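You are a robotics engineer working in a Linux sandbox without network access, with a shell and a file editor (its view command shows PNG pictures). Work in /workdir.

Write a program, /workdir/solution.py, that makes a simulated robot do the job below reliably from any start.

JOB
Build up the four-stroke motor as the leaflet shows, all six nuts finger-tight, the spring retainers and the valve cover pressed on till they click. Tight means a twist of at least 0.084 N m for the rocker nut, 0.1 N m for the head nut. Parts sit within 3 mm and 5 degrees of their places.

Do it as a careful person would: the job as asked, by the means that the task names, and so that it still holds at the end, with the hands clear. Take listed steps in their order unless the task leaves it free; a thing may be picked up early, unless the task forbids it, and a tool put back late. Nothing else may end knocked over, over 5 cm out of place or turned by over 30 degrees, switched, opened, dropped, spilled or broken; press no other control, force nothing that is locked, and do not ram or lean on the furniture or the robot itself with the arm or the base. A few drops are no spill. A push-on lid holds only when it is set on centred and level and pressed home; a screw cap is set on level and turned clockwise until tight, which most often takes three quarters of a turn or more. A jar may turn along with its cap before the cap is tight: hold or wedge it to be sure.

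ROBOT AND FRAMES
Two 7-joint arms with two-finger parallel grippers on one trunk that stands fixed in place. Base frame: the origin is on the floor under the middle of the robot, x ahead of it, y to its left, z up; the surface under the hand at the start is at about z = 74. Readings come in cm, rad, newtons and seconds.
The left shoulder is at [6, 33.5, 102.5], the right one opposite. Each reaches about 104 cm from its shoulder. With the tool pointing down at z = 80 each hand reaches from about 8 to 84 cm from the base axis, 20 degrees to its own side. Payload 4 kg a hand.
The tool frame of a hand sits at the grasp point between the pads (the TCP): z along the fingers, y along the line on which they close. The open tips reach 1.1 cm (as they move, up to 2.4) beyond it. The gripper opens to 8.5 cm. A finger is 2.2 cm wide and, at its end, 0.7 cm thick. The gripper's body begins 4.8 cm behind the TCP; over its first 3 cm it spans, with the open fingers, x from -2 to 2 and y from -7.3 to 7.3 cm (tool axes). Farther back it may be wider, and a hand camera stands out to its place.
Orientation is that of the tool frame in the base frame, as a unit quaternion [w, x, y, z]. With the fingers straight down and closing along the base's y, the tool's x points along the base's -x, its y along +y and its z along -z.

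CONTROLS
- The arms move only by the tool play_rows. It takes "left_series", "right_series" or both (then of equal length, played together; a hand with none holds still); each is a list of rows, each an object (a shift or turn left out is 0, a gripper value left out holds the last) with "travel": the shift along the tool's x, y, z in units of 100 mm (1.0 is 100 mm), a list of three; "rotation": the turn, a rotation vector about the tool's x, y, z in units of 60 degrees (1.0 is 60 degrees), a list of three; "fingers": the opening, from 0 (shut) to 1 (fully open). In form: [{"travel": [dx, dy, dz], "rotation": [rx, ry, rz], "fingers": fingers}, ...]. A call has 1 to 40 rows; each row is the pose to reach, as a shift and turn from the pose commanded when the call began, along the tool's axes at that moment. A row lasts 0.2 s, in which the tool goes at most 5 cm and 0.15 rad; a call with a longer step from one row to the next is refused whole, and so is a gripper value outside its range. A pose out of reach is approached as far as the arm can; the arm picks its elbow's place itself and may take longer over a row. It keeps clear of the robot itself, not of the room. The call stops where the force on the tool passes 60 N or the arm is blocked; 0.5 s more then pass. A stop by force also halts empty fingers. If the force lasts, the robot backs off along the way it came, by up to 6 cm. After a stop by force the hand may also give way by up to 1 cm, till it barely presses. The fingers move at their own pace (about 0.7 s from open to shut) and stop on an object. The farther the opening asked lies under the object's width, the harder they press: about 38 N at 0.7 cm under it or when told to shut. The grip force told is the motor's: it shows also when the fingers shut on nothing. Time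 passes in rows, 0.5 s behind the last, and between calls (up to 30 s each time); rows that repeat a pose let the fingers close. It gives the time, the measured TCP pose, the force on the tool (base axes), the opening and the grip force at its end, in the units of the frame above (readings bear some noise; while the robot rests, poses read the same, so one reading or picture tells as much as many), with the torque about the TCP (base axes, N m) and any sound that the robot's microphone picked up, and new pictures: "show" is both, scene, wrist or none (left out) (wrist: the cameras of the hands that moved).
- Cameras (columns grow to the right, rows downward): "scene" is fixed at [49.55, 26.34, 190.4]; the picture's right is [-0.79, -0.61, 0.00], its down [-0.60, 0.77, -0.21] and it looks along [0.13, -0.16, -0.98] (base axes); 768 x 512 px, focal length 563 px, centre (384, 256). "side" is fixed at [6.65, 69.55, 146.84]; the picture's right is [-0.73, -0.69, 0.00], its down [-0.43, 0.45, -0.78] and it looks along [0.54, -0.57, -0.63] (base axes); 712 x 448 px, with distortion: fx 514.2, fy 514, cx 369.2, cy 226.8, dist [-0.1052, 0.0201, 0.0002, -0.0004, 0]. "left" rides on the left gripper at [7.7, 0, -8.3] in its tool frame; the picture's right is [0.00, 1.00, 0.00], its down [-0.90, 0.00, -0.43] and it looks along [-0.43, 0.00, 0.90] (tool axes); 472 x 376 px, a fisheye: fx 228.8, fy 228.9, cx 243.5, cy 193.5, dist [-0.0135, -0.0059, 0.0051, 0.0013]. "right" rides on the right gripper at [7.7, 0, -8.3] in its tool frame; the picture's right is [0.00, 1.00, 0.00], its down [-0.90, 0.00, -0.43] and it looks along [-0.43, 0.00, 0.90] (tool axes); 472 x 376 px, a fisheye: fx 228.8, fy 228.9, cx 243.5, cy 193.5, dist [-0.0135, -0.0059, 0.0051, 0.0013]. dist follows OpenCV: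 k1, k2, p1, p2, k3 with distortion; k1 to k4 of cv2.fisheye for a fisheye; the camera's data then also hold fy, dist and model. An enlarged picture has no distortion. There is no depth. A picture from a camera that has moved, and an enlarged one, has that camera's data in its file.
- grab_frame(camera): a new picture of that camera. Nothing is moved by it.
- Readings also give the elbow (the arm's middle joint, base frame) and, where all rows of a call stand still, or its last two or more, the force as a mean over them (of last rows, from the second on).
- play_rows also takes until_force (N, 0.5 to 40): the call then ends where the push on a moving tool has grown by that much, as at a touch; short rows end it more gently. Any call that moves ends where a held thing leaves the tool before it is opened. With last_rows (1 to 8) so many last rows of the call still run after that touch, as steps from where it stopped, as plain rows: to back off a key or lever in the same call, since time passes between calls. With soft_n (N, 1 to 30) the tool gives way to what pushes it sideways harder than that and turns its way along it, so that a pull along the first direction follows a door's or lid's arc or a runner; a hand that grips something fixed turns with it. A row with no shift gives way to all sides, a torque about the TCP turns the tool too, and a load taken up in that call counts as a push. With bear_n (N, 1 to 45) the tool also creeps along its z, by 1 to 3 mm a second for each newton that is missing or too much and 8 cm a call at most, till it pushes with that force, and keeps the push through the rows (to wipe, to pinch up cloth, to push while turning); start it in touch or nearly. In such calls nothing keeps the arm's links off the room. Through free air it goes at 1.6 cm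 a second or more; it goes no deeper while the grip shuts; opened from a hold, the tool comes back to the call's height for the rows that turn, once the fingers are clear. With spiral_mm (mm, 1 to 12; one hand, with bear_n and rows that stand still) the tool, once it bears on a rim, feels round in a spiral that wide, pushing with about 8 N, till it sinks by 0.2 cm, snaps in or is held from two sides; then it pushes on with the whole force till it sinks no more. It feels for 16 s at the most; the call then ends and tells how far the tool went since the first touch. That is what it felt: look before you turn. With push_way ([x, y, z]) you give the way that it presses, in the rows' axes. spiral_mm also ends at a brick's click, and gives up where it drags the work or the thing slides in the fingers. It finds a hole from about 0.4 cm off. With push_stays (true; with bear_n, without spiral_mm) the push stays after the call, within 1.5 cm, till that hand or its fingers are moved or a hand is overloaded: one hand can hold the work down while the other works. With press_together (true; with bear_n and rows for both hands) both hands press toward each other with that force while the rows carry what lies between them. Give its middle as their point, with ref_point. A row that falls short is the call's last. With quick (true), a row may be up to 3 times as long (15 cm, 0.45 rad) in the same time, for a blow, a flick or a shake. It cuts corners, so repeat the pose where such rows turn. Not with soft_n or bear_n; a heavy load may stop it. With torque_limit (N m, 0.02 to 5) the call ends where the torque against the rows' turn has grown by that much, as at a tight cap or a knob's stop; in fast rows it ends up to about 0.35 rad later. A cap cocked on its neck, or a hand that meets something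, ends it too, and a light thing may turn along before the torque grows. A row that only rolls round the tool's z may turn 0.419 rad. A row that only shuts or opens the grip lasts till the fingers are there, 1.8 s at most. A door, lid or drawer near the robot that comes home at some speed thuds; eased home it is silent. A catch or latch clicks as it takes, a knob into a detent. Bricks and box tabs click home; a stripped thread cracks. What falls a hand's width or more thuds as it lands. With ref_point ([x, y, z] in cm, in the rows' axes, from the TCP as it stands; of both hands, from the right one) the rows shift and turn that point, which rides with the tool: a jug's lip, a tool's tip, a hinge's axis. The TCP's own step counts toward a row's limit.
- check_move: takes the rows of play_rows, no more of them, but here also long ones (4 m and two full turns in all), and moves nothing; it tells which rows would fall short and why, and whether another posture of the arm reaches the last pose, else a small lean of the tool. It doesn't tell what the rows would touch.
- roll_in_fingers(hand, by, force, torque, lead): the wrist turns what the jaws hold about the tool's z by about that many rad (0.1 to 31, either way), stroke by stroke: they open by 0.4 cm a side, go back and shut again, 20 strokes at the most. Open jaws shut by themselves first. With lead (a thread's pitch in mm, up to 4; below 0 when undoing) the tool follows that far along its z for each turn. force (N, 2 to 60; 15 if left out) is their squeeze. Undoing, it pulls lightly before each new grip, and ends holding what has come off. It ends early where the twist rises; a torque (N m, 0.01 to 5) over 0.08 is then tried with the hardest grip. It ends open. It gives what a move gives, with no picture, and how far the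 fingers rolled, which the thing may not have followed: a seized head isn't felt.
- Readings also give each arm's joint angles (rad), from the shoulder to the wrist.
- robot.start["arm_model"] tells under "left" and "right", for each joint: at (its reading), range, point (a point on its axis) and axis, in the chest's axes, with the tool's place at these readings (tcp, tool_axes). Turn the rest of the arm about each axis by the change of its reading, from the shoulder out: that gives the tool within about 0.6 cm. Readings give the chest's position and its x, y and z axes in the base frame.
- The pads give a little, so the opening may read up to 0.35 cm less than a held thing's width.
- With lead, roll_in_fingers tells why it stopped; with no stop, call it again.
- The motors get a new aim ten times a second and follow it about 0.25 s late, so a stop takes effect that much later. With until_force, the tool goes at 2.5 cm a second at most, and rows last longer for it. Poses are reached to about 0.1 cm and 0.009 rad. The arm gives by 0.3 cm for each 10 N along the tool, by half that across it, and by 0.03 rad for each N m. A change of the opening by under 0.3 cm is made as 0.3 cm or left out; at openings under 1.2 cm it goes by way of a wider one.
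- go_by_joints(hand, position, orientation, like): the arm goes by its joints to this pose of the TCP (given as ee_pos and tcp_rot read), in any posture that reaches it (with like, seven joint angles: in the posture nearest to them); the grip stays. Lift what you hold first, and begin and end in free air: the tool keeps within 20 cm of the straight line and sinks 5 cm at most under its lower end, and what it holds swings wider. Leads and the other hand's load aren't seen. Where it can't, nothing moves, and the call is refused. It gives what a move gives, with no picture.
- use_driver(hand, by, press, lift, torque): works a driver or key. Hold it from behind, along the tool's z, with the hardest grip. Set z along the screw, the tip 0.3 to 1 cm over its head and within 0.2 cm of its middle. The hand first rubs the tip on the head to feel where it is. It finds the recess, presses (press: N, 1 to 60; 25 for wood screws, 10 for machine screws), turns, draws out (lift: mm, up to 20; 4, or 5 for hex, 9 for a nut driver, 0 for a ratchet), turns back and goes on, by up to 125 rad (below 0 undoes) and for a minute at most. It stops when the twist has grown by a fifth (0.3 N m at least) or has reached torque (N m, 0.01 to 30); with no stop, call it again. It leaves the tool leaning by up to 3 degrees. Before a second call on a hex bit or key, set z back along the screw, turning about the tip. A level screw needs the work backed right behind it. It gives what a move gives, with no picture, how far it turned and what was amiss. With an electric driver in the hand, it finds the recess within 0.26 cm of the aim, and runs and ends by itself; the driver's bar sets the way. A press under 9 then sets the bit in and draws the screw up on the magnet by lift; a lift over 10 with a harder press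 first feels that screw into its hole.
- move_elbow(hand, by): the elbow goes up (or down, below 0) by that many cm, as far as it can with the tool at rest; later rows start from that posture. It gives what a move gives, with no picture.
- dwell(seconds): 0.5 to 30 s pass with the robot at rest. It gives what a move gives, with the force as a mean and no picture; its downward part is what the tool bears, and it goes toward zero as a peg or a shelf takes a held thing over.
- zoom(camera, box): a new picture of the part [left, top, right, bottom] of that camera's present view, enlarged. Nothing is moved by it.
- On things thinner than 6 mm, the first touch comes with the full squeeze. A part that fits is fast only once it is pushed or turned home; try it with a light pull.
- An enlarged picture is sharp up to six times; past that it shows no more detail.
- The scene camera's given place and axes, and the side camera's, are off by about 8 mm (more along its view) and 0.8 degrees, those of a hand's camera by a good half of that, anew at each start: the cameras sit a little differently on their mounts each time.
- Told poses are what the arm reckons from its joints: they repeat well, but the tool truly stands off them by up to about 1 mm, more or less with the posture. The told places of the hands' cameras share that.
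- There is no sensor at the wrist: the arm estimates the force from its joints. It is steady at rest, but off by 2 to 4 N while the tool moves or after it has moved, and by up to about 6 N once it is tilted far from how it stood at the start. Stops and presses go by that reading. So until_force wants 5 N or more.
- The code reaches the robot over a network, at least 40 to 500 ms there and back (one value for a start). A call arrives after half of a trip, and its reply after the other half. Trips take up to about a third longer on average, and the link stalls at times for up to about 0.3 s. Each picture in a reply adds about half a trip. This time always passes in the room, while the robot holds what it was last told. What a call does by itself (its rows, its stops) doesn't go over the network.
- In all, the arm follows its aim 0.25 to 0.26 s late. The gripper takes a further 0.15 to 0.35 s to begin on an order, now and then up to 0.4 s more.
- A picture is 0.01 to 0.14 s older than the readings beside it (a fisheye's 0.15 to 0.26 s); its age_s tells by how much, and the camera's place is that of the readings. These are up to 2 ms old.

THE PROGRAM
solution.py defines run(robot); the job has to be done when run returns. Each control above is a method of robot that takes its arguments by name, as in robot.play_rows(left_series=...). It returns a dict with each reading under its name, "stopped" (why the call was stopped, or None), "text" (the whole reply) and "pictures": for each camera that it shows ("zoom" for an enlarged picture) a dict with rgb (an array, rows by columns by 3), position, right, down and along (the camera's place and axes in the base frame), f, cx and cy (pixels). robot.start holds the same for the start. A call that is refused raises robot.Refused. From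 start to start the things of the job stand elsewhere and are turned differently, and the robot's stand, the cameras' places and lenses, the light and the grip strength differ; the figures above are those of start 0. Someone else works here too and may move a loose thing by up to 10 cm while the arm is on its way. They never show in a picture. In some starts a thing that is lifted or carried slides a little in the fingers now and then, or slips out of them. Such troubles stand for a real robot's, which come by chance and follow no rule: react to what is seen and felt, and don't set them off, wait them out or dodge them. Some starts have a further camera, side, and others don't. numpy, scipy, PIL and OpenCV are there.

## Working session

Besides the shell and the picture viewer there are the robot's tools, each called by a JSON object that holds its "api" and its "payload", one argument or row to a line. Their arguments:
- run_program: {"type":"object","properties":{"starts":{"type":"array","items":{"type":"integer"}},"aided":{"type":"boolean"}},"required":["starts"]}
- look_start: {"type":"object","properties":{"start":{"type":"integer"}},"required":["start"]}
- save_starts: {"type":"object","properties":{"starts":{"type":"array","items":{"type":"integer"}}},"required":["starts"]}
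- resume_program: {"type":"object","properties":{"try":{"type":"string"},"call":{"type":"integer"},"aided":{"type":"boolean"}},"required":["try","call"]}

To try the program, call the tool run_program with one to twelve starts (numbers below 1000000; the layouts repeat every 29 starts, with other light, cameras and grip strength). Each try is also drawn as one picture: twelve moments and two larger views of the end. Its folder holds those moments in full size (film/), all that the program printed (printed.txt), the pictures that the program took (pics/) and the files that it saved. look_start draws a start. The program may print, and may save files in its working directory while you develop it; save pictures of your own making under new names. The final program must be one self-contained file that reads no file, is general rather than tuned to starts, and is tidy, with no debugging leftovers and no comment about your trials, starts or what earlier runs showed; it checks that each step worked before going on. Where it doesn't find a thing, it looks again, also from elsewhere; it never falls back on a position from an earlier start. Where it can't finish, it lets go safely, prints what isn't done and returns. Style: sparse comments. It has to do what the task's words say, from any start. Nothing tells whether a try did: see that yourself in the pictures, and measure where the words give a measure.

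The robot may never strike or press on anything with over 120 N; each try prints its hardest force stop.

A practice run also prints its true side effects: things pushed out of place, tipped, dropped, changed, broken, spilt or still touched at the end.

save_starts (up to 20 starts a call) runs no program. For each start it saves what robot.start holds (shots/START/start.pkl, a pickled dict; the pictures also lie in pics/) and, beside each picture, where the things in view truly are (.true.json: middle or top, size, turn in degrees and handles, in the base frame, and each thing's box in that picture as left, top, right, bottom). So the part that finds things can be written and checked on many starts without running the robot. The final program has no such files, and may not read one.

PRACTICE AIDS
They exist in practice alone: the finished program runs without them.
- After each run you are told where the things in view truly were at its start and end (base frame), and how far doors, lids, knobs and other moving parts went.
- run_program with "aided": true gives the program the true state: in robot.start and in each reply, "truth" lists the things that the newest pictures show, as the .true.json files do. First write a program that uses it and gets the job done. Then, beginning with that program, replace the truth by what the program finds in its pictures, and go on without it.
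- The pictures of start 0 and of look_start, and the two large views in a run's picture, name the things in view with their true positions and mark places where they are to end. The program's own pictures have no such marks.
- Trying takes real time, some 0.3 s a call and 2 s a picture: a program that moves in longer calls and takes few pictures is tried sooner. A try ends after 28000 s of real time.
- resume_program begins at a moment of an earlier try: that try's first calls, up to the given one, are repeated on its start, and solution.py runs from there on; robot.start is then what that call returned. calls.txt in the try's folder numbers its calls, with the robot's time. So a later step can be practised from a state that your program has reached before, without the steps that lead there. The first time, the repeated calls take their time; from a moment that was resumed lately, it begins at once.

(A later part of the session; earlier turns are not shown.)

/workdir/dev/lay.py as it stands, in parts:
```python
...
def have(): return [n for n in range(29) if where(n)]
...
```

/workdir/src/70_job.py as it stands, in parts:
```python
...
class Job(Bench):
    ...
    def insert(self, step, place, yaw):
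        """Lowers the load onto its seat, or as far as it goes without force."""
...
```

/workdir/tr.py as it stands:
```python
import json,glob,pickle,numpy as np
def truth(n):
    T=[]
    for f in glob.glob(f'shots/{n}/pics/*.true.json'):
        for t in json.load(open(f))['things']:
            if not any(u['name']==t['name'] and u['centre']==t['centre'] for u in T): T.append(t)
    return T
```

{"api": "run_program", "payload": {
  "starts": [2,4,11,16,17,18,19,20,21,22,23,24]
}}

```text
start 2: the program ran to its end; ended at 147 s after 138 calls; force stops 0; side effects: none; picture: runs/029_start2/film.png
truly, at the start (base frame, cm): head gasket middle [69.4, 25.9, 75.7], turned -124.0 degrees; cylinder head middle [40.0, 6.8, 77.7], turned 128.0 degrees; guide plate middle [76.8, 8.6, 74.8], turned 167.0 degrees; push rod middle [72.1, -30.7, 80.1], turned -93.0 degrees; blue valve spring middle [71.5, -10.0, 75.2], turned -58.0 degrees; rocker arm middle [45.6, -14.9, 74.6], turned 161.0 degrees; push rod middle [71.8, -35.6, 80.1], turned -93.0 degrees; blue valve spring middle [65.2, -32.2, 75.2], turned 51.0 degrees; rocker arm middle [71.4, -18.7, 74.6], turned 137.0 degrees; head nut middle [69.5, -24.9, 74.8], turned -126.0 degrees; head nut middle [59.2, -31.4, 74.8], turned -92.0 degrees; head nut middle [64.6, -27.7, 74.8], turned 124.0 degrees; head nut middle [55.4, -5.5, 74.8], turned 83.0 degrees; spring retainer middle [83.6, -34.0, 74.4], turned 109.0 degrees; spring retainer middle [56.1, -13.1, 74.4], turned -115.0 degrees; rocker nut middle [56.9, -0.7, 74.6], turned -51.0 degrees
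truly, at the end (base frame, cm): head gasket middle [69.4, 25.9, 75.7], turned -124.0 degrees; cylinder head middle [40.0, 6.8, 77.7], turned 128.0 degrees; guide plate middle [76.8, 8.6, 74.8], turned 167.0 degrees; push rod middle [72.1, -30.7, 80.1], turned -93.0 degrees; blue valve spring middle [71.5, -10.0, 75.2], turned -58.0 degrees; rocker arm middle [45.6, -14.9, 74.6], turned 161.0 degrees; push rod middle [71.8, -35.6, 80.1], turned -93.0 degrees; blue valve spring middle [65.2, -32.2, 75.2], turned 51.0 degrees; rocker arm middle [71.4, -18.7, 74.6], turned 137.0 degrees; head nut middle [69.5, -24.9, 74.8], turned -126.0 degrees; head nut middle [59.2, -31.4, 74.8], turned -92.0 degrees; head nut middle [64.6, -27.7, 74.8], turned 124.0 degrees; head nut middle [55.4, -5.5, 74.8], turned 83.0 degrees; spring retainer middle [83.6, -34.0, 74.4], turned 109.0 degrees; spring retainer middle [56.1, -13.1, 74.4], turned -115.0 degrees; rocker nut middle [56.9, -0.7, 74.6], turned -51.0 degrees

start 4: the program ran to its end; ended at 118 s after 134 calls; force stops 0; side effects: none; picture: runs/029_start4/film.png
truly, at the start (base frame, cm): head gasket middle [63.5, 34.9, 75.7], turned -81.0 degrees; cylinder head middle [44.5, 34.9, 77.7], turned -174.0 degrees; guide plate middle [59.5, 50.1, 74.8], turned -83.0 degrees; push rod middle [72.8, -4.2, 80.1], turned -100.0 degrees; blue valve spring middle [73.8, 22.6, 75.2], turned -2.0 degrees; rocker arm middle [71.1, 6.5, 74.6], turned 175.0 degrees; push rod middle [71.8, -9.0, 80.1], turned -100.0 degrees; blue valve spring middle [71.3, 13.2, 75.2], turned 145.0 degrees; rocker arm middle [51.3, 13.0, 74.6], turned 1.0 degrees; head nut middle [35.1, 10.4, 74.8], turned -38.0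 degrees; head nut middle [45.4, -10.2, 74.8], turned 160.0 degrees; head nut middle [49.6, 21.8, 74.8], turned 70.0 degrees; head nut middle [90.4, -22.0, 74.8], turned 163.0 degrees; spring retainer middle [60.1, -2.8, 74.4], turned -107.0 degrees; spring retainer middle [63.8, -7.3, 74.4], turned 134.0 degrees; rocker nut middle [58.2, -13.3, 74.6], turned -178.0 degrees
truly, at the end (base frame, cm): head gasket middle [63.5, 34.9, 75.7], turned -81.0 degrees; cylinder head middle [44.5, 34.9, 77.7], turned -174.0 degrees; guide plate middle [59.5, 50.1, 74.8], turned -83.0 degrees; push rod middle [72.8, -4.2, 80.1], turned -100.0 degrees; blue valve spring middle [73.8, 22.6, 75.2], turned -2.0 degrees; rocker arm middle [71.1, 6.5, 74.6], turned 175.0 degrees; push rod middle [71.8, -9.0, 80.1], turned -100.0 degrees; blue valve spring middle [71.3, 13.2, 75.2], turned 145.0 degrees; rocker arm middle [51.3, 13.0, 74.6], turned 1.0 degrees; head nut middle [35.1, 10.4, 74.8], turned -38.0 degrees; head nut middle [45.4, -10.2, 74.8], turned 160.0 degrees; head nut middle [49.6, 21.8, 74.8], turned 70.0 degrees; head nut middle [90.4, -22.0, 74.8], turned 163.0 degrees; spring retainer middle [60.1, -2.8, 74.4], turned -107.0 degrees; spring retainer middle [63.8, -7.3, 74.4], turned 134.0 degrees; rocker nut middle [58.2, -13.3, 74.6], turned -178.0 degrees

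start 11: the program ran to its end; ended at 115 s after 135 calls; force stops 0; side effects: none; picture: runs/029_start11/film.png
truly, at the start (base frame, cm): head gasket middle [69.7, 33.9, 75.7], turned -77.0 degrees; cylinder head middle [49.2, 36.4, 77.7], turned -108.0 degrees; guide plate middle [49.5, 53.8, 74.8], turned 40.0 degrees; push rod middle [78.3, -12.6, 80.1], turned -93.0 degrees; blue valve spring middle [65.3, 2.2, 75.2], turned -69.0 degrees; rocker arm middle [54.4, -18.7, 74.6], turned 93.0 degrees; push rod middle [78.0, -17.5, 80.1], turned -93.0 degrees; blue valve spring middle [44.8, 6.0, 75.2], turned 135.0 degrees; rocker arm middle [55.8, 19.2, 74.6], turned 177.0 degrees; head nut middle [64.4, 6.3, 74.8], turned -65.0 degrees; head nut middle [68.0, -20.5, 74.8], turned -79.0 degrees; head nut middle [59.2, 10.4, 74.8], turned 49.0 degrees; head nut middle [45.0, 1.3, 74.8], turned -167.0 degrees; spring retainer middle [44.5, -3.6, 74.4], turned -121.0 degrees; spring retainer middle [61.3, -9.4, 74.4], turned -89.0 degrees; rocker nut middle [75.0, -3.4, 74.6], turned 68.0 degrees
truly, at the end (base frame, cm): head gasket middle [69.7, 33.9, 75.7], turned -77.0 degrees; cylinder head middle [49.2, 36.4, 77.7], turned -108.0 degrees; guide plate middle [49.5, 53.8, 74.8], turned 40.0 degrees; push rod middle [78.3, -12.6, 80.1], turned -93.0 degrees; blue valve spring middle [65.3, 2.2, 75.2], turned -69.0 degrees; rocker arm middle [54.4, -18.7, 74.6], turned 93.0 degrees; push rod middle [78.0, -17.5, 80.1], turned -93.0 degrees; blue valve spring middle [44.8, 6.0, 75.2], turned 135.0 degrees; rocker arm middle [55.8, 19.2, 74.6], turned 177.0 degrees; head nut middle [64.4, 6.3, 74.8], turned -65.0 degrees;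 head nut middle [68.0, -20.5, 74.8], turned -79.0 degrees; head nut middle [59.2, 10.4, 74.8], turned 49.0 degrees; head nut middle [45.0, 1.3, 74.8], turned -167.0 degrees; spring retainer middle [44.5, -3.6, 74.4], turned -121.0 degrees; spring retainer middle [61.3, -9.4, 74.4], turned -89.0 degrees; rocker nut middle [75.0, -3.4, 74.6], turned 68.0 degrees

start 16: the program ran to its end; ended at 123 s after 135 calls; force stops 0; side effects: none; picture: runs/029_start16/film.png
truly, at the start (base frame, cm): head gasket middle [70.2, 30.7, 75.7], turned -109.0 degrees; cylinder head middle [48.7, -5.3, 77.7], turned -72.0 degrees; guide plate middle [50.6, 38.7, 74.8], turned -26.0 degrees; push rod middle [77.7, -17.7, 80.1], turned -91.0 degrees; blue valve spring middle [73.6, -30.5, 75.2], turned -110.0 degrees; rocker arm middle [69.9, -16.6, 74.6], turned -120.0 degrees; push rod middle [77.5, -22.7, 80.1], turned -91.0 degrees; blue valve spring middle [77.9, 5.9, 75.2], turned -95.0 degrees; rocker arm middle [65.5, -28.3, 74.6], turned 47.0 degrees; head nut middle [52.8, 7.4, 74.8], turned 104.0 degrees; head nut middle [71.7, -2.3, 74.8], turned 66.0 degrees; head nut middle [49.5, -26.1, 74.8], turned 112.0 degrees; head nut middle [73.5, -7.7, 74.8], turned 45.0 degrees; spring retainer middle [75.2, 20.1, 74.4], turned -5.0 degrees; spring retainer middle [66.9, 1.3, 74.4], turned 6.0 degrees; rocker nut middle [74.6, 14.7, 74.6], turned 97.0 degrees
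truly, at the end (base frame, cm): head gasket middle [70.2, 30.7, 75.7], turned -109.0 degrees; cylinder head middle [48.7, -5.3, 77.7], turned -72.0 degrees; guide plate middle [50.6, 38.7, 74.8], turned -26.0 degrees; push rod middle [77.7, -17.7, 80.1], turned -91.0 degrees; blue valve spring middle [73.6, -30.5, 75.2], turned -110.0 degrees; rocker arm middle [69.9, -16.6, 74.6], turned -120.0 degrees; push rod middle [77.5, -22.7, 80.1], turned -91.0 degrees; blue valve spring middle [77.9, 5.9, 75.2], turned -95.0 degrees; rocker arm middle [65.5, -28.3, 74.6], turned 47.0 degrees; head nut middle [52.8, 7.4, 74.8], turned 104.0 degrees; head nut middle [71.7, -2.3, 74.8], turned 66.0 degrees; head nut middle [49.5, -26.1, 74.8], turned 112.0 degrees; head nut middle [73.5, -7.7, 74.8], turned 45.0 degrees; spring retainer middle [75.2, 20.1, 74.4], turned -5.0 degrees; spring retainer middle [66.9, 1.3, 74.4], turned 6.0 degrees; rocker nut middle [74.6, 14.7, 74.6], turned 97.0 degrees

start 17: the program ran to its end; ended at 158 s after 134 calls; force stops 0; side effects: none; picture: runs/029_start17/film.png
truly, at the start (base frame, cm): head gasket middle [71.0, 36.5, 75.7], turned -90.0 degrees; cylinder head middle [46.3, 29.7, 77.7], turned 14.0 degrees; guide plate middle [56.5, 56.7, 74.8], turned -173.0 degrees; push rod middle [67.8, -12.7, 80.1], turned -113.0 degrees; blue valve spring middle [67.9, -25.5, 75.2], turned -3.0 degrees; rocker arm middle [52.4, -22.4, 74.6], turned -160.0 degrees; push rod middle [65.8, -17.2, 80.1], turned -113.0 degrees; blue valve spring middle [74.4, 17.9, 75.2], turned -10.0 degrees; rocker arm middle [86.1, -21.8, 74.6], turned 149.0 degrees; head nut middle [77.3, 7.2, 74.8], turned 68.0 degrees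; head nut middle [59.5, 4.6, 74.8], turned 146.0 degrees; head nut middle [72.0, 12.7, 74.8], turned -71.0 degrees; head nut middle [66.5, 2.4, 74.8], turned 17.0 degrees; spring retainer middle [72.4, 3.7, 74.4], turned -46.0 degrees; spring retainer middle [54.6, -5.4, 74.4], turned 112.0 degrees; rocker nut middle [45.1, -1.3, 74.6], turned -34.0 degrees
truly, at the end (base frame, cm): head gasket middle [71.0, 36.5, 75.7], turned -90.0 degrees; cylinder head middle [46.3, 29.7, 77.7], turned 14.0 degrees; guide plate middle [56.5, 56.7, 74.8], turned -173.0 degrees; push rod middle [67.8, -12.7, 80.1], turned -113.0 degrees; blue valve spring middle [67.9, -25.5, 75.2], turned -3.0 degrees; rocker arm middle [52.4, -22.4, 74.6], turned -160.0 degrees; push rod middle [65.8, -17.2, 80.1], turned -113.0 degrees; blue valve spring middle [74.4, 17.9, 75.2], turned -10.0 degrees; rocker arm middle [86.1, -21.8, 74.6], turned 149.0 degrees; head nut middle [77.3, 7.2, 74.8], turned 68.0 degrees; head nut middle [59.5, 4.6, 74.8], turned 146.0 degrees; head nut middle [72.0, 12.7, 74.8], turned -71.0 degrees; head nut middle [66.5, 2.4, 74.8], turned 17.0 degrees; spring retainer middle [72.4, 3.7, 74.4], turned -46.0 degrees; spring retainer middle [54.6, -5.4, 74.4], turned 112.0 degrees; rocker nut middle [45.1, -1.3, 74.6], turned -34.0 degrees

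start 18: the program ran to its end; ended at 143 s after 138 calls; force stops 0; side effects: none; picture: runs/029_start18/film.png
truly, at the start (base frame, cm): head gasket middle [67.9, 23.1, 75.7], turned -112.0 degrees; cylinder head middle [48.6, 22.3, 77.7], turned -21.0 degrees; guide plate middle [64.6, 49.3, 74.8], turned 163.0 degrees; push rod middle [66.7, -21.3, 80.1], turned -112.0 degrees; blue valve spring middle [48.3, -14.1, 75.2], turned -159.0 degrees; rocker arm middle [63.5, -37.7, 74.6], turned -40.0 degrees; push rod middle [64.7, -25.8, 80.1], turned -112.0 degrees; blue valve spring middle [58.7, -17.7, 75.2], turned -50.0 degrees; rocker arm middle [39.9, -14.4, 74.6], turned 101.0 degrees; head nut middle [72.2, -8.5, 74.8], turned 170.0 degrees; head nut middle [59.9, -8.4, 74.8], turned 171.0 degrees; head nut middle [53.3, 0.9, 74.8], turned -58.0 degrees; head nut middle [63.5, -10.5, 74.8], turned 124.0 degrees; spring retainer middle [72.8, 10.0, 74.4], turned 19.0 degrees; spring retainer middle [67.5, -11.0, 74.4], turned -102.0 degrees; rocker nut middle [68.9, -34.9, 74.6], turned -72.0 degrees
truly, at the end (base frame, cm): head gasket middle [67.9, 23.1, 75.7], turned -112.0 degrees; cylinder head middle [48.6, 22.3, 77.7], turned -21.0 degrees; guide plate middle [64.6, 49.3, 74.8], turned 163.0 degrees; push rod middle [66.7, -21.3, 80.1], turned -112.0 degrees; blue valve spring middle [48.3, -14.1, 75.2], turned -159.0 degrees; rocker arm middle [63.5, -37.7, 74.6], turned -40.0 degrees; push rod middle [64.7, -25.8, 80.1], turned -112.0 degrees; blue valve spring middle [58.7, -17.7, 75.2], turned -50.0 degrees; rocker arm middle [39.9, -14.4, 74.6], turned 101.0 degrees; head nut middle [72.2, -8.5, 74.8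], turned 170.0 degrees; head nut middle [59.9, -8.4, 74.8], turned 171.0 degrees; head nut middle [53.3, 0.9, 74.8], turned -58.0 degrees; head nut middle [63.5, -10.5, 74.8], turned 124.0 degrees; spring retainer middle [72.8, 10.0, 74.4], turned 19.0 degrees; spring retainer middle [67.5, -11.0, 74.4], turned -102.0 degrees; rocker nut middle [68.9, -34.9, 74.6], turned -72.0 degrees

start 19: the program ran to its end; ended at 174 s after 134 calls; force stops 0; side effects: none; picture: runs/029_start19/film.png
truly, at the start (base frame, cm): head gasket middle [72.6, 32.8, 75.7], turned -93.0 degrees; cylinder head middle [57.4, 28.8, 77.7], turned 8.0 degrees; guide plate middle [47.5, 6.9, 74.8], turned -133.0 degrees; push rod middle [75.8, -17.4, 80.1], turned -85.0 degrees; blue valve spring middle [60.9, -3.1, 75.2], turned 145.0 degrees; rocker arm middle [55.5, 3.8, 74.6], turned 144.0 degrees; push rod middle [76.2, -22.4, 80.1], turned -85.0 degrees; blue valve spring middle [74.0, -5.9, 75.2], turned 129.0 degrees; rocker arm middle [67.4, -21.7, 74.6], turned 10.0 degrees; head nut middle [41.8, -8.4, 74.8], turned -118.0 degrees; head nut middle [41.4, -16.4, 74.8], turned -62.0 degrees; head nut middle [64.4, -14.1, 74.8], turned 112.0 degrees; head nut middle [45.5, -2.2, 74.8], turned 113.0 degrees; spring retainer middle [65.5, -5.3, 74.4], turned 9.0 degrees; spring retainer middle [60.0, -17.6, 74.4], turned 97.0 degrees; rocker nut middle [54.3, 10.5, 74.6], turned -85.0 degrees
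truly, at the end (base frame, cm): head gasket middle [72.6, 32.8, 75.7], turned -93.0 degrees; cylinder head middle [57.4, 28.8, 77.7], turned 8.0 degrees; guide plate middle [47.5, 6.9, 74.8], turned -133.0 degrees; push rod middle [75.8, -17.4, 80.1], turned -85.0 degrees; blue valve spring middle [60.9, -3.1, 75.2], turned 145.0 degrees; rocker arm middle [55.5, 3.8, 74.6], turned 144.0 degrees; push rod middle [76.2, -22.4, 80.1], turned -85.0 degrees; blue valve spring middle [74.0, -5.9, 75.2], turned 129.0 degrees; rocker arm middle [67.4, -21.7, 74.6], turned 10.0 degrees; head nut middle [41.8, -8.4, 74.8], turned -118.0 degrees; head nut middle [41.4, -16.4, 74.8], turned -62.0 degrees; head nut middle [64.4, -14.1, 74.8], turned 112.0 degrees; head nut middle [45.5, -2.2, 74.8], turned 113.0 degrees; spring retainer middle [65.5, -5.3, 74.4], turned 9.0 degrees; spring retainer middle [60.0, -17.6, 74.4], turned 97.0 degrees; rocker nut middle [54.3, 10.5, 74.6], turned -85.0 degrees

start 20: the program ran to its end; ended at 157 s after 133 calls; force stops 0; side effects: none; picture: runs/029_start20/film.png
truly, at the start (base frame, cm): head gasket middle [68.6, 20.0, 75.7], turned -95.0 degrees; cylinder head middle [52.9, 20.8, 77.7], turned 2.0 degrees; guide plate middle [49.9, 5.3, 74.8], turned 155.0 degrees; push rod middle [71.8, -30.5, 80.1], turned -91.0 degrees; blue valve spring middle [58.9, -27.9, 75.2], turned 147.0 degrees; rocker arm middle [74.9, -6.7, 74.6], turned 67.0 degrees; push rod middle [71.6, -35.5, 80.1], turned -91.0 degrees; blue valve spring middle [54.4, -31.8, 75.2], turned 164.0 degrees; rocker arm middle [53.6, -4.2, 74.6], turned -11.0 degrees; head nut middle [68.1, -13.9, 74.8], turned -65.0 degrees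; head nut middle [72.2, 7.8, 74.8], turned -120.0 degrees; head nut middle [42.7, 3.1, 74.8], turned 153.0 degrees; head nut middle [48.7, -32.9, 74.8], turned 151.0 degrees; spring retainer middle [61.3, -33.8, 74.4], turned 158.0 degrees; spring retainer middle [46.5, -24.3, 74.4], turned -140.0 degrees; rocker nut middle [66.7, -23.4, 74.6], turned 180.0 degrees
truly, at the end (base frame, cm): head gasket middle [68.6, 20.0, 75.7], turned -95.0 degrees; cylinder head middle [52.9, 20.8, 77.7], turned 2.0 degrees; guide plate middle [49.9, 5.3, 74.8], turned 155.0 degrees; push rod middle [71.8, -30.5, 80.1], turned -91.0 degrees; blue valve spring middle [58.9, -27.9, 75.2], turned 147.0 degrees; rocker arm middle [74.9, -6.7, 74.6], turned 67.0 degrees; push rod middle [71.6, -35.5, 80.1], turned -91.0 degrees; blue valve spring middle [54.4, -31.8, 75.2], turned 164.0 degrees; rocker arm middle [53.6, -4.2, 74.6], turned -11.0 degrees; head nut middle [68.1, -13.9, 74.8], turned -65.0 degrees; head nut middle [72.2, 7.8, 74.8], turned -120.0 degrees; head nut middle [42.7, 3.1, 74.8], turned 153.0 degrees; head nut middle [48.7, -32.9, 74.8], turned 151.0 degrees; spring retainer middle [61.3, -33.8, 74.4], turned 158.0 degrees; spring retainer middle [46.5, -24.3, 74.4], turned -140.0 degrees; rocker nut middle [66.7, -23.4, 74.6], turned 180.0 degrees

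start 21: the program ran to its end; ended at 150 s after 135 calls; force stops 0; side effects: none; picture: runs/029_start21/film.png
truly, at the start (base frame, cm): head gasket middle [68.6, 37.2, 75.7], turned -100.0 degrees; cylinder head middle [45.5, 36.4, 77.7], turned 57.0 degrees; guide plate middle [45.9, 56.7, 74.8], turned -61.0 degrees; push rod middle [72.6, -12.8, 80.1], turned -93.0 degrees; blue valve spring middle [55.8, 6.4, 75.2], turned -77.0 degrees; rocker arm middle [44.7, -16.8, 74.6], turned 37.0 degrees; push rod middle [72.3, -17.5, 80.1], turned -93.0 degrees; blue valve spring middle [53.9, -23.5, 75.2], turned -161.0 degrees; rocker arm middle [60.4, -13.3, 74.6], turned -140.0 degrees; head nut middle [50.2, 20.4, 74.8], turned -1.0 degrees; head nut middle [59.6, -2.4, 74.8], turned 161.0 degrees; head nut middle [80.3, 5.2, 74.8], turned 104.0 degrees; head nut middle [44.2, 14.3, 74.8], turned 130.0 degrees; spring retainer middle [37.4, 4.8, 74.4], turned -61.0 degrees; spring retainer middle [54.5, -0.3, 74.4], turned 141.0 degrees; rocker nut middle [63.8, 6.1, 74.6], turned 142.0 degrees
truly, at the end (base frame, cm): head gasket middle [68.6, 37.2, 75.7], turned -100.0 degrees; cylinder head middle [45.5, 36.4, 77.7], turned 57.0 degrees; guide plate middle [45.9, 56.7, 74.8], turned -61.0 degrees; push rod middle [72.6, -12.8, 80.1], turned -93.0 degrees; blue valve spring middle [55.8, 6.4, 75.2], turned -77.0 degrees; rocker arm middle [44.7, -16.8, 74.6], turned 37.0 degrees; push rod middle [72.3, -17.5, 80.1], turned -93.0 degrees; blue valve spring middle [53.9, -23.5, 75.2], turned -161.0 degrees; rocker arm middle [60.4, -13.3, 74.6], turned -140.0 degrees; head nut middle [50.2, 20.4, 74.8], turned -1.0 degrees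; head nut middle [59.6, -2.4, 74.8], turned 161.0 degrees; head nut middle [80.3, 5.2, 74.8], turned 104.0 degrees; head nut middle [44.2, 14.3, 74.8], turned 130.0 degrees; spring retainer middle [37.4, 4.8, 74.4], turned -61.0 degrees; spring retainer middle [54.5, -0.3, 74.4], turned 141.0 degrees; rocker nut middle [63.8, 6.1, 74.6], turned 142.0 degrees

start 22: the program ran to its end; ended at 144 s after 135 calls; force stops 0; side effects: none; picture: runs/029_start22/film.png
truly, at the start (base frame, cm): head gasket middle [70.5, 20.4, 75.7], turned -85.0 degrees; cylinder head middle [40.4, 20.8, 77.7], turned -91.0 degrees; guide plate middle [45.6, 1.3, 74.8], turned 176.0 degrees; push rod middle [72.5, -24.9, 80.1], turned -96.0 degrees; blue valve spring middle [63.1, 9.5, 75.2], turned -106.0 degrees; rocker arm middle [54.5, -37.7, 74.6], turned -10.0 degrees; push rod middle [71.9, -29.8, 80.1], turned -96.0 degrees; blue valve spring middle [71.5, -43.3, 75.2], turned -127.0 degrees; rocker arm middle [59.6, -24.4, 74.6], turned 25.0 degrees; head nut middle [52.0, -46.3, 74.8], turned 49.0 degrees; head nut middle [69.5, 0.8, 74.8], turned -7.0 degrees; head nut middle [38.1, -14.6, 74.8], turned 176.0 degrees; head nut middle [44.2, -29.1, 74.8], turned 114.0 degrees; spring retainer middle [46.0, -39.8, 74.4], turned 91.0 degrees; spring retainer middle [65.4, -30.6, 74.4], turned 34.0 degrees; rocker nut middle [43.0, -4.1, 74.6], turned -1.0 degrees
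truly, at the end (base frame, cm): head gasket middle [70.5, 20.4, 75.7], turned -85.0 degrees; cylinder head middle [40.4, 20.8, 77.7], turned -91.0 degrees; guide plate middle [45.6, 1.3, 74.8], turned 176.0 degrees; push rod middle [72.5, -24.9, 80.1], turned -96.0 degrees; blue valve spring middle [63.1, 9.5, 75.2], turned -106.0 degrees; rocker arm middle [54.5, -37.7, 74.6], turned -10.0 degrees; push rod middle [71.9, -29.8, 80.1], turned -96.0 degrees; blue valve spring middle [71.5, -43.3, 75.2], turned -127.0 degrees; rocker arm middle [59.6, -24.4, 74.6], turned 25.0 degrees; head nut middle [52.0, -46.3, 74.8], turned 49.0 degrees; head nut middle [69.5, 0.8, 74.8], turned -7.0 degrees; head nut middle [38.1, -14.6, 74.8], turned 176.0 degrees; head nut middle [44.2, -29.1, 74.8], turned 114.0 degrees; spring retainer middle [46.0, -39.8, 74.4], turned 91.0 degrees; spring retainer middle [65.4, -30.6, 74.4], turned 34.0 degrees; rocker nut middle [43.0, -4.1, 74.6], turned -1.0 degrees

start 23: the program ran to its end; ended at 172 s after 136 calls; force stops 0; side effects: none; picture: runs/029_start23/film.png
truly, at the start (base frame, cm): head gasket middle [74.3, 35.1, 75.7], turned -91.0 degrees; cylinder head middle [58.6, 34.9, 77.7], turned -77.0 degrees; guide plate middle [73.1, 48.4, 74.8], turned -43.0 degrees; push rod middle [63.3, -3.9, 80.1], turned -60.0 degrees; blue valve spring middle [56.1, -0.9, 75.2], turned 169.0 degrees; rocker arm middle [46.6, -17.9, 74.6], turned 83.0 degrees; push rod middle [65.7, -8.2, 80.1], turned -60.0 degrees; blue valve spring middle [71.2, 5.9, 75.2], turned -134.0 degrees; rocker arm middle [43.4, 3.8, 74.6], turned -171.0 degrees; head nut middle [51.4, 8.7, 74.8], turned 81.0 degrees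; head nut middle [89.8, 8.1, 74.8], turned -169.0 degrees; head nut middle [57.8, 6.9, 74.8], turned 1.0 degrees; head nut middle [53.6, -16.6, 74.8], turned -73.0 degrees; spring retainer middle [61.1, -20.3, 74.4], turned 22.0 degrees; spring retainer middle [57.5, 12.4, 74.4], turned 108.0 degrees; rocker nut middle [48.1, 17.9, 74.6], turned -115.0 degrees
truly, at the end (base frame, cm): head gasket middle [74.3, 35.1, 75.7], turned -91.0 degrees; cylinder head middle [58.6, 34.9, 77.7], turned -77.0 degrees; guide plate middle [73.1, 48.4, 74.8], turned -43.0 degrees; push rod middle [63.3, -3.9, 80.1], turned -60.0 degrees; blue valve spring middle [56.1, -0.9, 75.2], turned 169.0 degrees; rocker arm middle [46.6, -17.9, 74.6], turned 83.0 degrees; push rod middle [65.7, -8.2, 80.1], turned -60.0 degrees; blue valve spring middle [71.2, 5.9, 75.2], turned -134.0 degrees; rocker arm middle [43.4, 3.8, 74.6], turned -171.0 degrees; head nut middle [51.4, 8.7, 74.8], turned 81.0 degrees; head nut middle [89.8, 8.1, 74.8], turned -169.0 degrees; head nut middle [57.8, 6.9, 74.8], turned 1.0 degrees; head nut middle [53.6, -16.6, 74.8], turned -73.0 degrees; spring retainer middle [61.1, -20.3, 74.4], turned 22.0 degrees; spring retainer middle [57.5, 12.4, 74.4], turned 108.0 degrees; rocker nut middle [48.1, 17.9, 74.6], turned -115.0 degrees

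start 24: the program ran to its end; ended at 148 s after 134 calls; force stops 0; side effects: none; picture: runs/029_start24/film.png
truly, at the start (base frame, cm): head gasket middle [66.2, 32.7, 75.7], turned -96.0 degrees; cylinder head middle [48.6, 32.8, 77.7], turned 59.0 degrees; guide plate middle [49.9, 59.0, 74.8], turned 93.0 degrees; push rod middle [70.4, -14.8, 80.1], turned -95.0 degrees; blue valve spring middle [53.9, -3.6, 75.2], turned 162.0 degrees; rocker arm middle [37.9, 9.1, 74.6], turned -57.0 degrees; push rod middle [69.9, -19.7, 80.1], turned -95.0 degrees; blue valve spring middle [76.0, -25.8, 75.2], turned 43.0 degrees; rocker arm middle [60.8, -15.9, 74.6], turned -171.0 degrees; head nut middle [50.1, 20.2, 74.8], turned 165.0 degrees; head nut middle [40.0, -5.5, 74.8], turned 168.0 degrees; head nut middle [60.9, 5.2, 74.8], turned -168.0 degrees; head nut middle [62.6, -3.3, 74.8], turned -145.0 degrees; spring retainer middle [54.6, 6.3, 74.4], turned 70.0 degrees; spring retainer middle [51.9, -21.5, 74.4], turned 96.0 degrees; rocker nut middle [46.6, 16.3, 74.6], turned -68.0 degrees
truly, at the end (base frame, cm): head gasket middle [66.2, 32.7, 75.7], turned -96.0 degrees; cylinder head middle [48.6, 32.8, 77.7], turned 59.0 degrees; guide plate middle [49.9, 59.0, 74.8], turned 93.0 degrees; push rod middle [70.4, -14.8, 80.1], turned -95.0 degrees; blue valve spring middle [53.9, -3.6, 75.2], turned 162.0 degrees; rocker arm middle [37.9, 9.1, 74.6], turned -57.0 degrees; push rod middle [69.9, -19.7, 80.1], turned -95.0 degrees; blue valve spring middle [76.0, -25.8, 75.2], turned 43.0 degrees; rocker arm middle [60.8, -15.9, 74.6], turned -171.0 degrees; head nut middle [50.1, 20.2, 74.8], turned 165.0 degrees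; head nut middle [40.0, -5.5, 74.8], turned 168.0 degrees; head nut middle [60.9, 5.2, 74.8], turned -168.0 degrees; head nut middle [62.6, -3.3, 74.8], turned -145.0 degrees; spring retainer middle [54.6, 6.3, 74.4], turned 70.0 degrees; spring retainer middle [51.9, -21.5, 74.4], turned 96.0 degrees; rocker nut middle [46.6, 16.3, 74.6], turned -68.0 degrees
```

```bash
cd /workdir; grep -h END runs/029_*/log.txt; for s in 2 4 11 16 17 18 19 20 21 22 23 24; do echo $s $(grep STOCK runs/029_start$s/log.txt | cut -d' ' -f4- | sed 's/.*MISSING/MISSING/'); done
```

```text
[135 115s] END real 234 cpu 21 mem 298 {'OPENBLAS_NUM_THREADS': '1', 'OMP_NUM_THREADS': '1'}
[135 123s] END real 224 cpu 21 mem 311 {'OPENBLAS_NUM_THREADS': '1', 'OMP_NUM_THREADS': '1'}
[134 157s] END real 266 cpu 19 mem 301 {'OPENBLAS_NUM_THREADS': '1', 'OMP_NUM_THREADS': '1'}
[138 143s] END real 249 cpu 21 mem 299 {'OPENBLAS_NUM_THREADS': '1', 'OMP_NUM_THREADS': '1'}
[134 174s] END real 280 cpu 20 mem 305 {'OPENBLAS_NUM_THREADS': '1', 'OMP_NUM_THREADS': '1'}
[138 147s] END real 250 cpu 19 mem 298 {'OPENBLAS_NUM_THREADS': '1', 'OMP_NUM_THREADS': '1'}
[133 157s] END real 239 cpu 18 mem 316 {'OPENBLAS_NUM_THREADS': '1', 'OMP_NUM_THREADS': '1'}
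[135 150s] END real 258 cpu 22 mem 300 {'OPENBLAS_NUM_THREADS': '1', 'OMP_NUM_THREADS': '1'}
[135 144s] END real 233 cpu 17 mem 308 {'OPENBLAS_NUM_THREADS': '1', 'OMP_NUM_THREADS': '1'}
[136 172s] END real 276 cpu 21 mem 307 {'OPENBLAS_NUM_THREADS': '1', 'OMP_NUM_THREADS': '1'}
[134 148s] END real 263 cpu 25 mem 297 {'OPENBLAS_NUM_THREADS': '1', 'OMP_NUM_THREADS': '1'}
[134 118s] END real 212 cpu 20 mem 306 {'OPENBLAS_NUM_THREADS': '1', 'OMP_NUM_THREADS': '1'}
2 MISSING []
4 MISSING []
11 MISSING []
16 MISSING []
17 MISSING []
18 MISSING []
19 MISSING []
20 MISSING []
21 MISSING []
22 MISSING []
23 MISSING []
24 MISSING []
```

{"api": "run_program", "payload": {
  "starts": [25,26,27,28]
}}

```text
start 25: the program ran to its end; ended at 120 s after 133 calls; force stops 0; side effects: none; picture: runs/030_start25/film.png
truly, at the start (base frame, cm): head gasket middle [71.0, 31.5, 75.7], turned -90.0 degrees; cylinder head middle [47.5, 25.4, 77.7], turned -102.0 degrees; guide plate middle [50.4, 42.4, 74.8], turned -102.0 degrees; push rod middle [69.7, -14.1, 80.1], turned -73.0 degrees; blue valve spring middle [44.1, -18.1, 75.2], turned -12.0 degrees; rocker arm middle [41.6, 8.2, 74.6], turned 116.0 degrees; push rod middle [71.0, -18.8, 80.1], turned -73.0 degrees; blue valve spring middle [54.9, -5.5, 75.2], turned -22.0 degrees; rocker arm middle [68.8, -27.7, 74.6], turned 137.0 degrees; head nut middle [71.7, 4.2, 74.8], turned -83.0 degrees; head nut middle [74.4, 9.5, 74.8], turned 131.0 degrees; head nut middle [49.5, -13.6, 74.8], turned 110.0 degrees; head nut middle [61.9, -11.3, 74.8], turned -178.0 degrees; spring retainer middle [53.6, 0.1, 74.4], turned -145.0 degrees; spring retainer middle [49.6, 10.3, 74.4], turned 24.0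 degrees; rocker nut middle [63.3, -26.6, 74.6], turned -163.0 degrees
truly, at the end (base frame, cm): head gasket middle [71.0, 31.5, 75.7], turned -90.0 degrees; cylinder head middle [47.5, 25.4, 77.7], turned -102.0 degrees; guide plate middle [50.4, 42.4, 74.8], turned -102.0 degrees; push rod middle [69.7, -14.1, 80.1], turned -73.0 degrees; blue valve spring middle [44.1, -18.1, 75.2], turned -12.0 degrees; rocker arm middle [41.6, 8.2, 74.6], turned 116.0 degrees; push rod middle [71.0, -18.8, 80.1], turned -73.0 degrees; blue valve spring middle [54.9, -5.5, 75.2], turned -22.0 degrees; rocker arm middle [68.8, -27.7, 74.6], turned 137.0 degrees; head nut middle [71.7, 4.2, 74.8], turned -83.0 degrees; head nut middle [74.4, 9.5, 74.8], turned 131.0 degrees; head nut middle [49.5, -13.6, 74.8], turned 110.0 degrees; head nut middle [61.9, -11.3, 74.8], turned -178.0 degrees; spring retainer middle [53.6, 0.1, 74.4], turned -145.0 degrees; spring retainer middle [49.6, 10.3, 74.4], turned 24.0 degrees; rocker nut middle [63.3, -26.6, 74.6], turned -163.0 degrees

start 26: the program ran to its end; ended at 130 s after 133 calls; force stops 0; side effects: none; picture: runs/030_start26/film.png
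truly, at the start (base frame, cm): head gasket middle [75.3, 37.2, 75.7], turned -98.0 degrees; cylinder head middle [54.3, 33.1, 77.7], turned -166.0 degrees; guide plate middle [48.4, 49.2, 74.8], turned -91.0 degrees; push rod middle [78.1, -15.1, 80.1], turned -109.0 degrees; blue valve spring middle [49.0, -2.7, 75.2], turned 32.0 degrees; rocker arm middle [75.6, -1.9, 74.6], turned 171.0 degrees; push rod middle [76.4, -19.7, 80.1], turned -109.0 degrees; blue valve spring middle [53.3, -2.1, 75.2], turned 167.0 degrees; rocker arm middle [55.6, 11.4, 74.6], turned -54.0 degrees; head nut middle [65.7, 34.2, 74.8], turned -14.0 degrees; head nut middle [67.4, 1.3, 74.8], turned -119.0 degrees; head nut middle [77.8, 12.8, 74.8], turned 71.0 degrees; head nut middle [71.3, -2.4, 74.8], turned -148.0 degrees; spring retainer middle [74.9, 25.0, 74.4], turned -30.0 degrees; spring retainer middle [59.9, 2.1, 74.4], turned -29.0 degrees; rocker nut middle [77.3, 19.2, 74.6], turned -40.0 degrees
truly, at the end (base frame, cm): head gasket middle [75.3, 37.2, 75.7], turned -98.0 degrees; cylinder head middle [54.3, 33.1, 77.7], turned -166.0 degrees; guide plate middle [48.4, 49.2, 74.8], turned -91.0 degrees; push rod middle [78.1, -15.1, 80.1], turned -109.0 degrees; blue valve spring middle [49.0, -2.7, 75.2], turned 32.0 degrees; rocker arm middle [75.6, -1.9, 74.6], turned 171.0 degrees; push rod middle [76.4, -19.7, 80.1], turned -109.0 degrees; blue valve spring middle [53.3, -2.1, 75.2], turned 167.0 degrees; rocker arm middle [55.6, 11.4, 74.6], turned -54.0 degrees; head nut middle [65.7, 34.2, 74.8], turned -14.0 degrees; head nut middle [67.4, 1.3, 74.8], turned -119.0 degrees; head nut middle [77.8, 12.8, 74.8], turned 71.0 degrees; head nut middle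 [71.3, -2.4, 74.8], turned -148.0 degrees; spring retainer middle [74.9, 25.0, 74.4], turned -30.0 degrees; spring retainer middle [59.9, 2.1, 74.4], turned -29.0 degrees; rocker nut middle [77.3, 19.2, 74.6], turned -40.0 degrees

start 27: the program ran to its end; ended at 124 s after 134 calls; force stops 0; side effects: none; picture: runs/030_start27/film.png
truly, at the start (base frame, cm): head gasket middle [68.7, 28.3, 75.7], turned -110.0 degrees; cylinder head middle [43.6, 22.1, 77.7], turned 179.0 degrees; guide plate middle [47.4, 40.6, 74.8], turned 47.0 degrees; push rod middle [71.7, -22.0, 80.1], turned -88.0 degrees; blue valve spring middle [66.4, -3.5, 75.2], turned 144.0 degrees; rocker arm middle [81.5, 0.5, 74.6], turned 101.0 degrees; push rod middle [71.8, -27.0, 80.1], turned -88.0 degrees; blue valve spring middle [67.0, -25.7, 75.2], turned -132.0 degrees; rocker arm middle [57.4, -7.9, 74.6], turned -88.0 degrees; head nut middle [73.0, 0.5, 74.8], turned -25.0 degrees; head nut middle [58.5, -19.5, 74.8], turned 95.0 degrees; head nut middle [43.4, 8.0, 74.8], turned -125.0 degrees; head nut middle [44.2, -19.2, 74.8], turned -28.0 degrees; spring retainer middle [53.7, 1.9, 74.4], turned -34.0 degrees; spring retainer middle [82.3, -32.1, 74.4], turned -118.0 degrees; rocker nut middle [51.8, -15.5, 74.6], turned -180.0 degrees
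truly, at the end (base frame, cm): head gasket middle [68.7, 28.3, 75.7], turned -110.0 degrees; cylinder head middle [43.6, 22.1, 77.7], turned 179.0 degrees; guide plate middle [47.4, 40.6, 74.8], turned 47.0 degrees; push rod middle [71.7, -22.0, 80.1], turned -88.0 degrees; blue valve spring middle [66.4, -3.5, 75.2], turned 144.0 degrees; rocker arm middle [81.5, 0.5, 74.6], turned 101.0 degrees; push rod middle [71.8, -27.0, 80.1], turned -88.0 degrees; blue valve spring middle [67.0, -25.7, 75.2], turned -132.0 degrees; rocker arm middle [57.4, -7.9, 74.6], turned -88.0 degrees; head nut middle [73.0, 0.5, 74.8], turned -25.0 degrees; head nut middle [58.5, -19.5, 74.8], turned 95.0 degrees; head nut middle [43.4, 8.0, 74.8], turned -125.0 degrees; head nut middle [44.2, -19.2, 74.8], turned -28.0 degrees; spring retainer middle [53.7, 1.9, 74.4], turned -34.0 degrees; spring retainer middle [82.3, -32.1, 74.4], turned -118.0 degrees; rocker nut middle [51.8, -15.5, 74.6], turned -180.0 degrees

start 28: the program ran to its end; ended at 115 s after 135 calls; force stops 0; side effects: none; picture: runs/030_start28/film.png
truly, at the start (base frame, cm): head gasket middle [69.4, 20.5, 75.7], turned -117.0 degrees; cylinder head middle [41.1, 19.9, 77.7], turned -142.0 degrees; guide plate middle [50.1, 40.9, 74.8], turned -44.0 degrees; push rod middle [70.4, -28.3, 80.1], turned -59.0 degrees; blue valve spring middle [42.4, -18.1, 75.2], turned 74.0 degrees; rocker arm middle [74.4, -9.8, 74.6], turned -120.0 degrees; push rod middle [72.9, -32.6, 80.1], turned -59.0 degrees; blue valve spring middle [58.0, -7.4, 75.2], turned -125.0 degrees; rocker arm middle [53.0, -31.5, 74.6], turned -116.0 degrees; head nut middle [76.8, -15.4, 74.8], turned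 -120.0 degrees; head nut middle [47.4, 7.3, 74.8], turned -92.0 degrees; head nut middle [78.1, 3.6, 74.8], turned -107.0 degrees; head nut middle [54.7, -23.6, 74.8], turned -30.0 degrees; spring retainer middle [47.9, -1.4, 74.4], turned 122.0 degrees; spring retainer middle [83.8, -41.3, 74.4], turned 160.0 degrees; rocker nut middle [77.1, -0.7, 74.6], turned -51.0 degrees
truly, at the end (base frame, cm): head gasket middle [69.4, 20.5, 75.7], turned -117.0 degrees; cylinder head middle [41.1, 19.9, 77.7], turned -142.0 degrees; guide plate middle [50.1, 40.9, 74.8], turned -44.0 degrees; push rod middle [70.4, -28.3, 80.1], turned -59.0 degrees; blue valve spring middle [42.4, -18.1, 75.2], turned 74.0 degrees; rocker arm middle [74.4, -9.8, 74.6], turned -120.0 degrees; push rod middle [72.9, -32.6, 80.1], turned -59.0 degrees; blue valve spring middle [58.0, -7.4, 75.2], turned -125.0 degrees; rocker arm middle [53.0, -31.5, 74.6], turned -116.0 degrees; head nut middle [76.8, -15.4, 74.8], turned -120.0 degrees; head nut middle [47.4, 7.3, 74.8], turned -92.0 degrees; head nut middle [78.1, 3.6, 74.8], turned -107.0 degrees; head nut middle [54.7, -23.6, 74.8], turned -30.0 degrees; spring retainer middle [47.9, -1.4, 74.4], turned 122.0 degrees; spring retainer middle [83.8, -41.3, 74.4], turned 160.0 degrees; rocker nut middle [77.1, -0.7, 74.6], turned -51.0 degrees
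```

```bash
cd /workdir; (python dev/lay.py '[2,4,11,16,17,18,19,20]' d > v/l1.txt &  python dev/lay.py '[21,22,23,24,25,26,27,28]' d > v/l2.txt; wait); cat v/l1.txt v/l2.txt; cat dev/mv.py; python -c "
import sys; sys.path.insert(0,'dev')
from lay import *
print(have())"
```

```text
2 missing [] bad [] low []
4 missing [] bad [] low []
11 missing [] bad [] low []
16 missing [] bad [] low [('head nut', 0.41)]
17 missing [] bad [] low []
18 missing [] bad [] low []
19 missing [] bad [] low []
20 missing [] bad [] low []
21 missing [] bad [] low [('head nut', 0.44)]
22 missing [] bad [] low []
23 missing [] bad [] low []
24 missing [] bad [] low []
25 missing [] bad [] low []
26 missing [] bad [] low []
27 missing [] bad [] low []
28 missing [] bad [] low []
"""mv.py RUN START 'tags or call numbers' [cols] [size] [raw]"""
from ov import *
from PIL import Image
KN={k.name:k for k in LARGE+SMALL+(ROD,)}
def rd(run,s): return f'/workdir/runs/{run:03d}_start{s}'
def metas(run,s):
    M=pickle.load(open(rd(run,s)+'/meta.pkl','rb')); Z=sorted(glob.glob(rd(run,s)+'/pics/*_zoom.png'),key=lambda f:int(f.split('/')[-1].split('_')[0]))
    calls=[int(l.split()[0]) for l in open(rd(run,s)+'/calls.txt') if l.rstrip().endswith('zoom')][-len(Z):]; F=dict(zip(calls,Z))
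    for m in M: m['file']=F.get(m['n'])
    return M
def mview(m): return View(np.array(Image.open(m['file']).convert('RGB')),Pose(*m['cam']),m['f'],m['c'],Pose(*m['tool']),m['w'])
def mscreens(m,v): return [(KN[a].shape,Pose(p,R)) for a,p,R in m['others'] if norm(p-m['after'][0])<25]+[v.hand]
def overlay(m,pose=None,raw=False,k=1):
    v=mview(m); return draw(v,[] if raw else [(KN[m['kind']].shape,pose or Pose(*m['after']),mscreens(m,v))],k=k)
def pick(run,s,what):
    M=metas(run,s); return [m for w in what.split(',') for m in M if str(m['n'])==w or w==m['tag'] or w==m['tag']+':'+m['kind'] or w==m['kind']]
if __name__=='__main__':
    a=sys.argv; M=[dict(m,s=s) for s in a[2].split(',') for m in pick(int(a[1]),s,a[3])]
    mont([overlay(m,raw=len(a)>6) for m in M],'v/a.png',int(a[4]) if len(a)>4 else 3,[f"{m['s']}:{m['n']} {m['tag']} {m['kind']} {m['q']}" for m in M],int(a[5]) if len(a)>5 else 520)
def surveys(run,s,k=0):
    f=sorted(glob.glob(rd(run,s)+'/survey*.pkl'),key=lambda f:int(f.split('survey')[-1][:-4]))[k]
    return [unpack(dict(d,rgb=cv2.imdecode(d['rgb'],1))) for d in pickle.load(open(f,'rb'))]
def crops(V,xy,half=9,n=4,mask=None,items=()):
    c=np.array([*xy,76.]); o=[]
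    for v in sorted(V,key=lambda v:np.abs(v.pixel(c)/v.rgb.shape[0]-.5).max())[:n]:
        im=draw(v,items,k=1,gamma=1) if not mask else np.uint8(v.rgb*(.35+.65*v.mask(mask)[...,None]))
        u=v.pixel(c).astype(int); h=int(half*v.scale(c)); o.append(np.pad(im,((2*h,2*h),(2*h,2*h),(0,0)))[u[1]+h:u[1]+3*h,u[0]+h:u[0]+3*h])
    return o
[1, 2, 3, 4, 5, 6, 7, 8, 9, 10, 11, 12, 13, 14, 15, 16, 17, 18, 19, 20, 21, 22, 23, 24, 25, 26, 27, 28]
```

```bash
cd /workdir; ls shots/4 shots/4/pics; python - <<'E'
from PIL import Image
import glob
ims=[]
for n in range(29):
    f=glob.glob(f'shots/{n}/pics/*scene.png')[0]; ims.append(Image.open(f).convert('RGB').resize((384,256)))
W=Image.new('RGB',(384*5,256*6))
from PIL import ImageDraw
for i,im in enumerate(ims):
    ImageDraw.Draw(im).text((4,4),str(i),fill=(255,0,0)); W.paste(im,(384*(i%5),256*(i//5)))
W.save('v/a.png')
E
```

```text
shots/4:
pics
start.pkl

shots/4/pics:
000_left.json
000_left.png
000_left.true.json
000_right.json
000_right.png
000_right.true.json
000_scene.json
000_scene.png
000_scene.true.json
000_side.json
000_side.png
000_side.true.json
```

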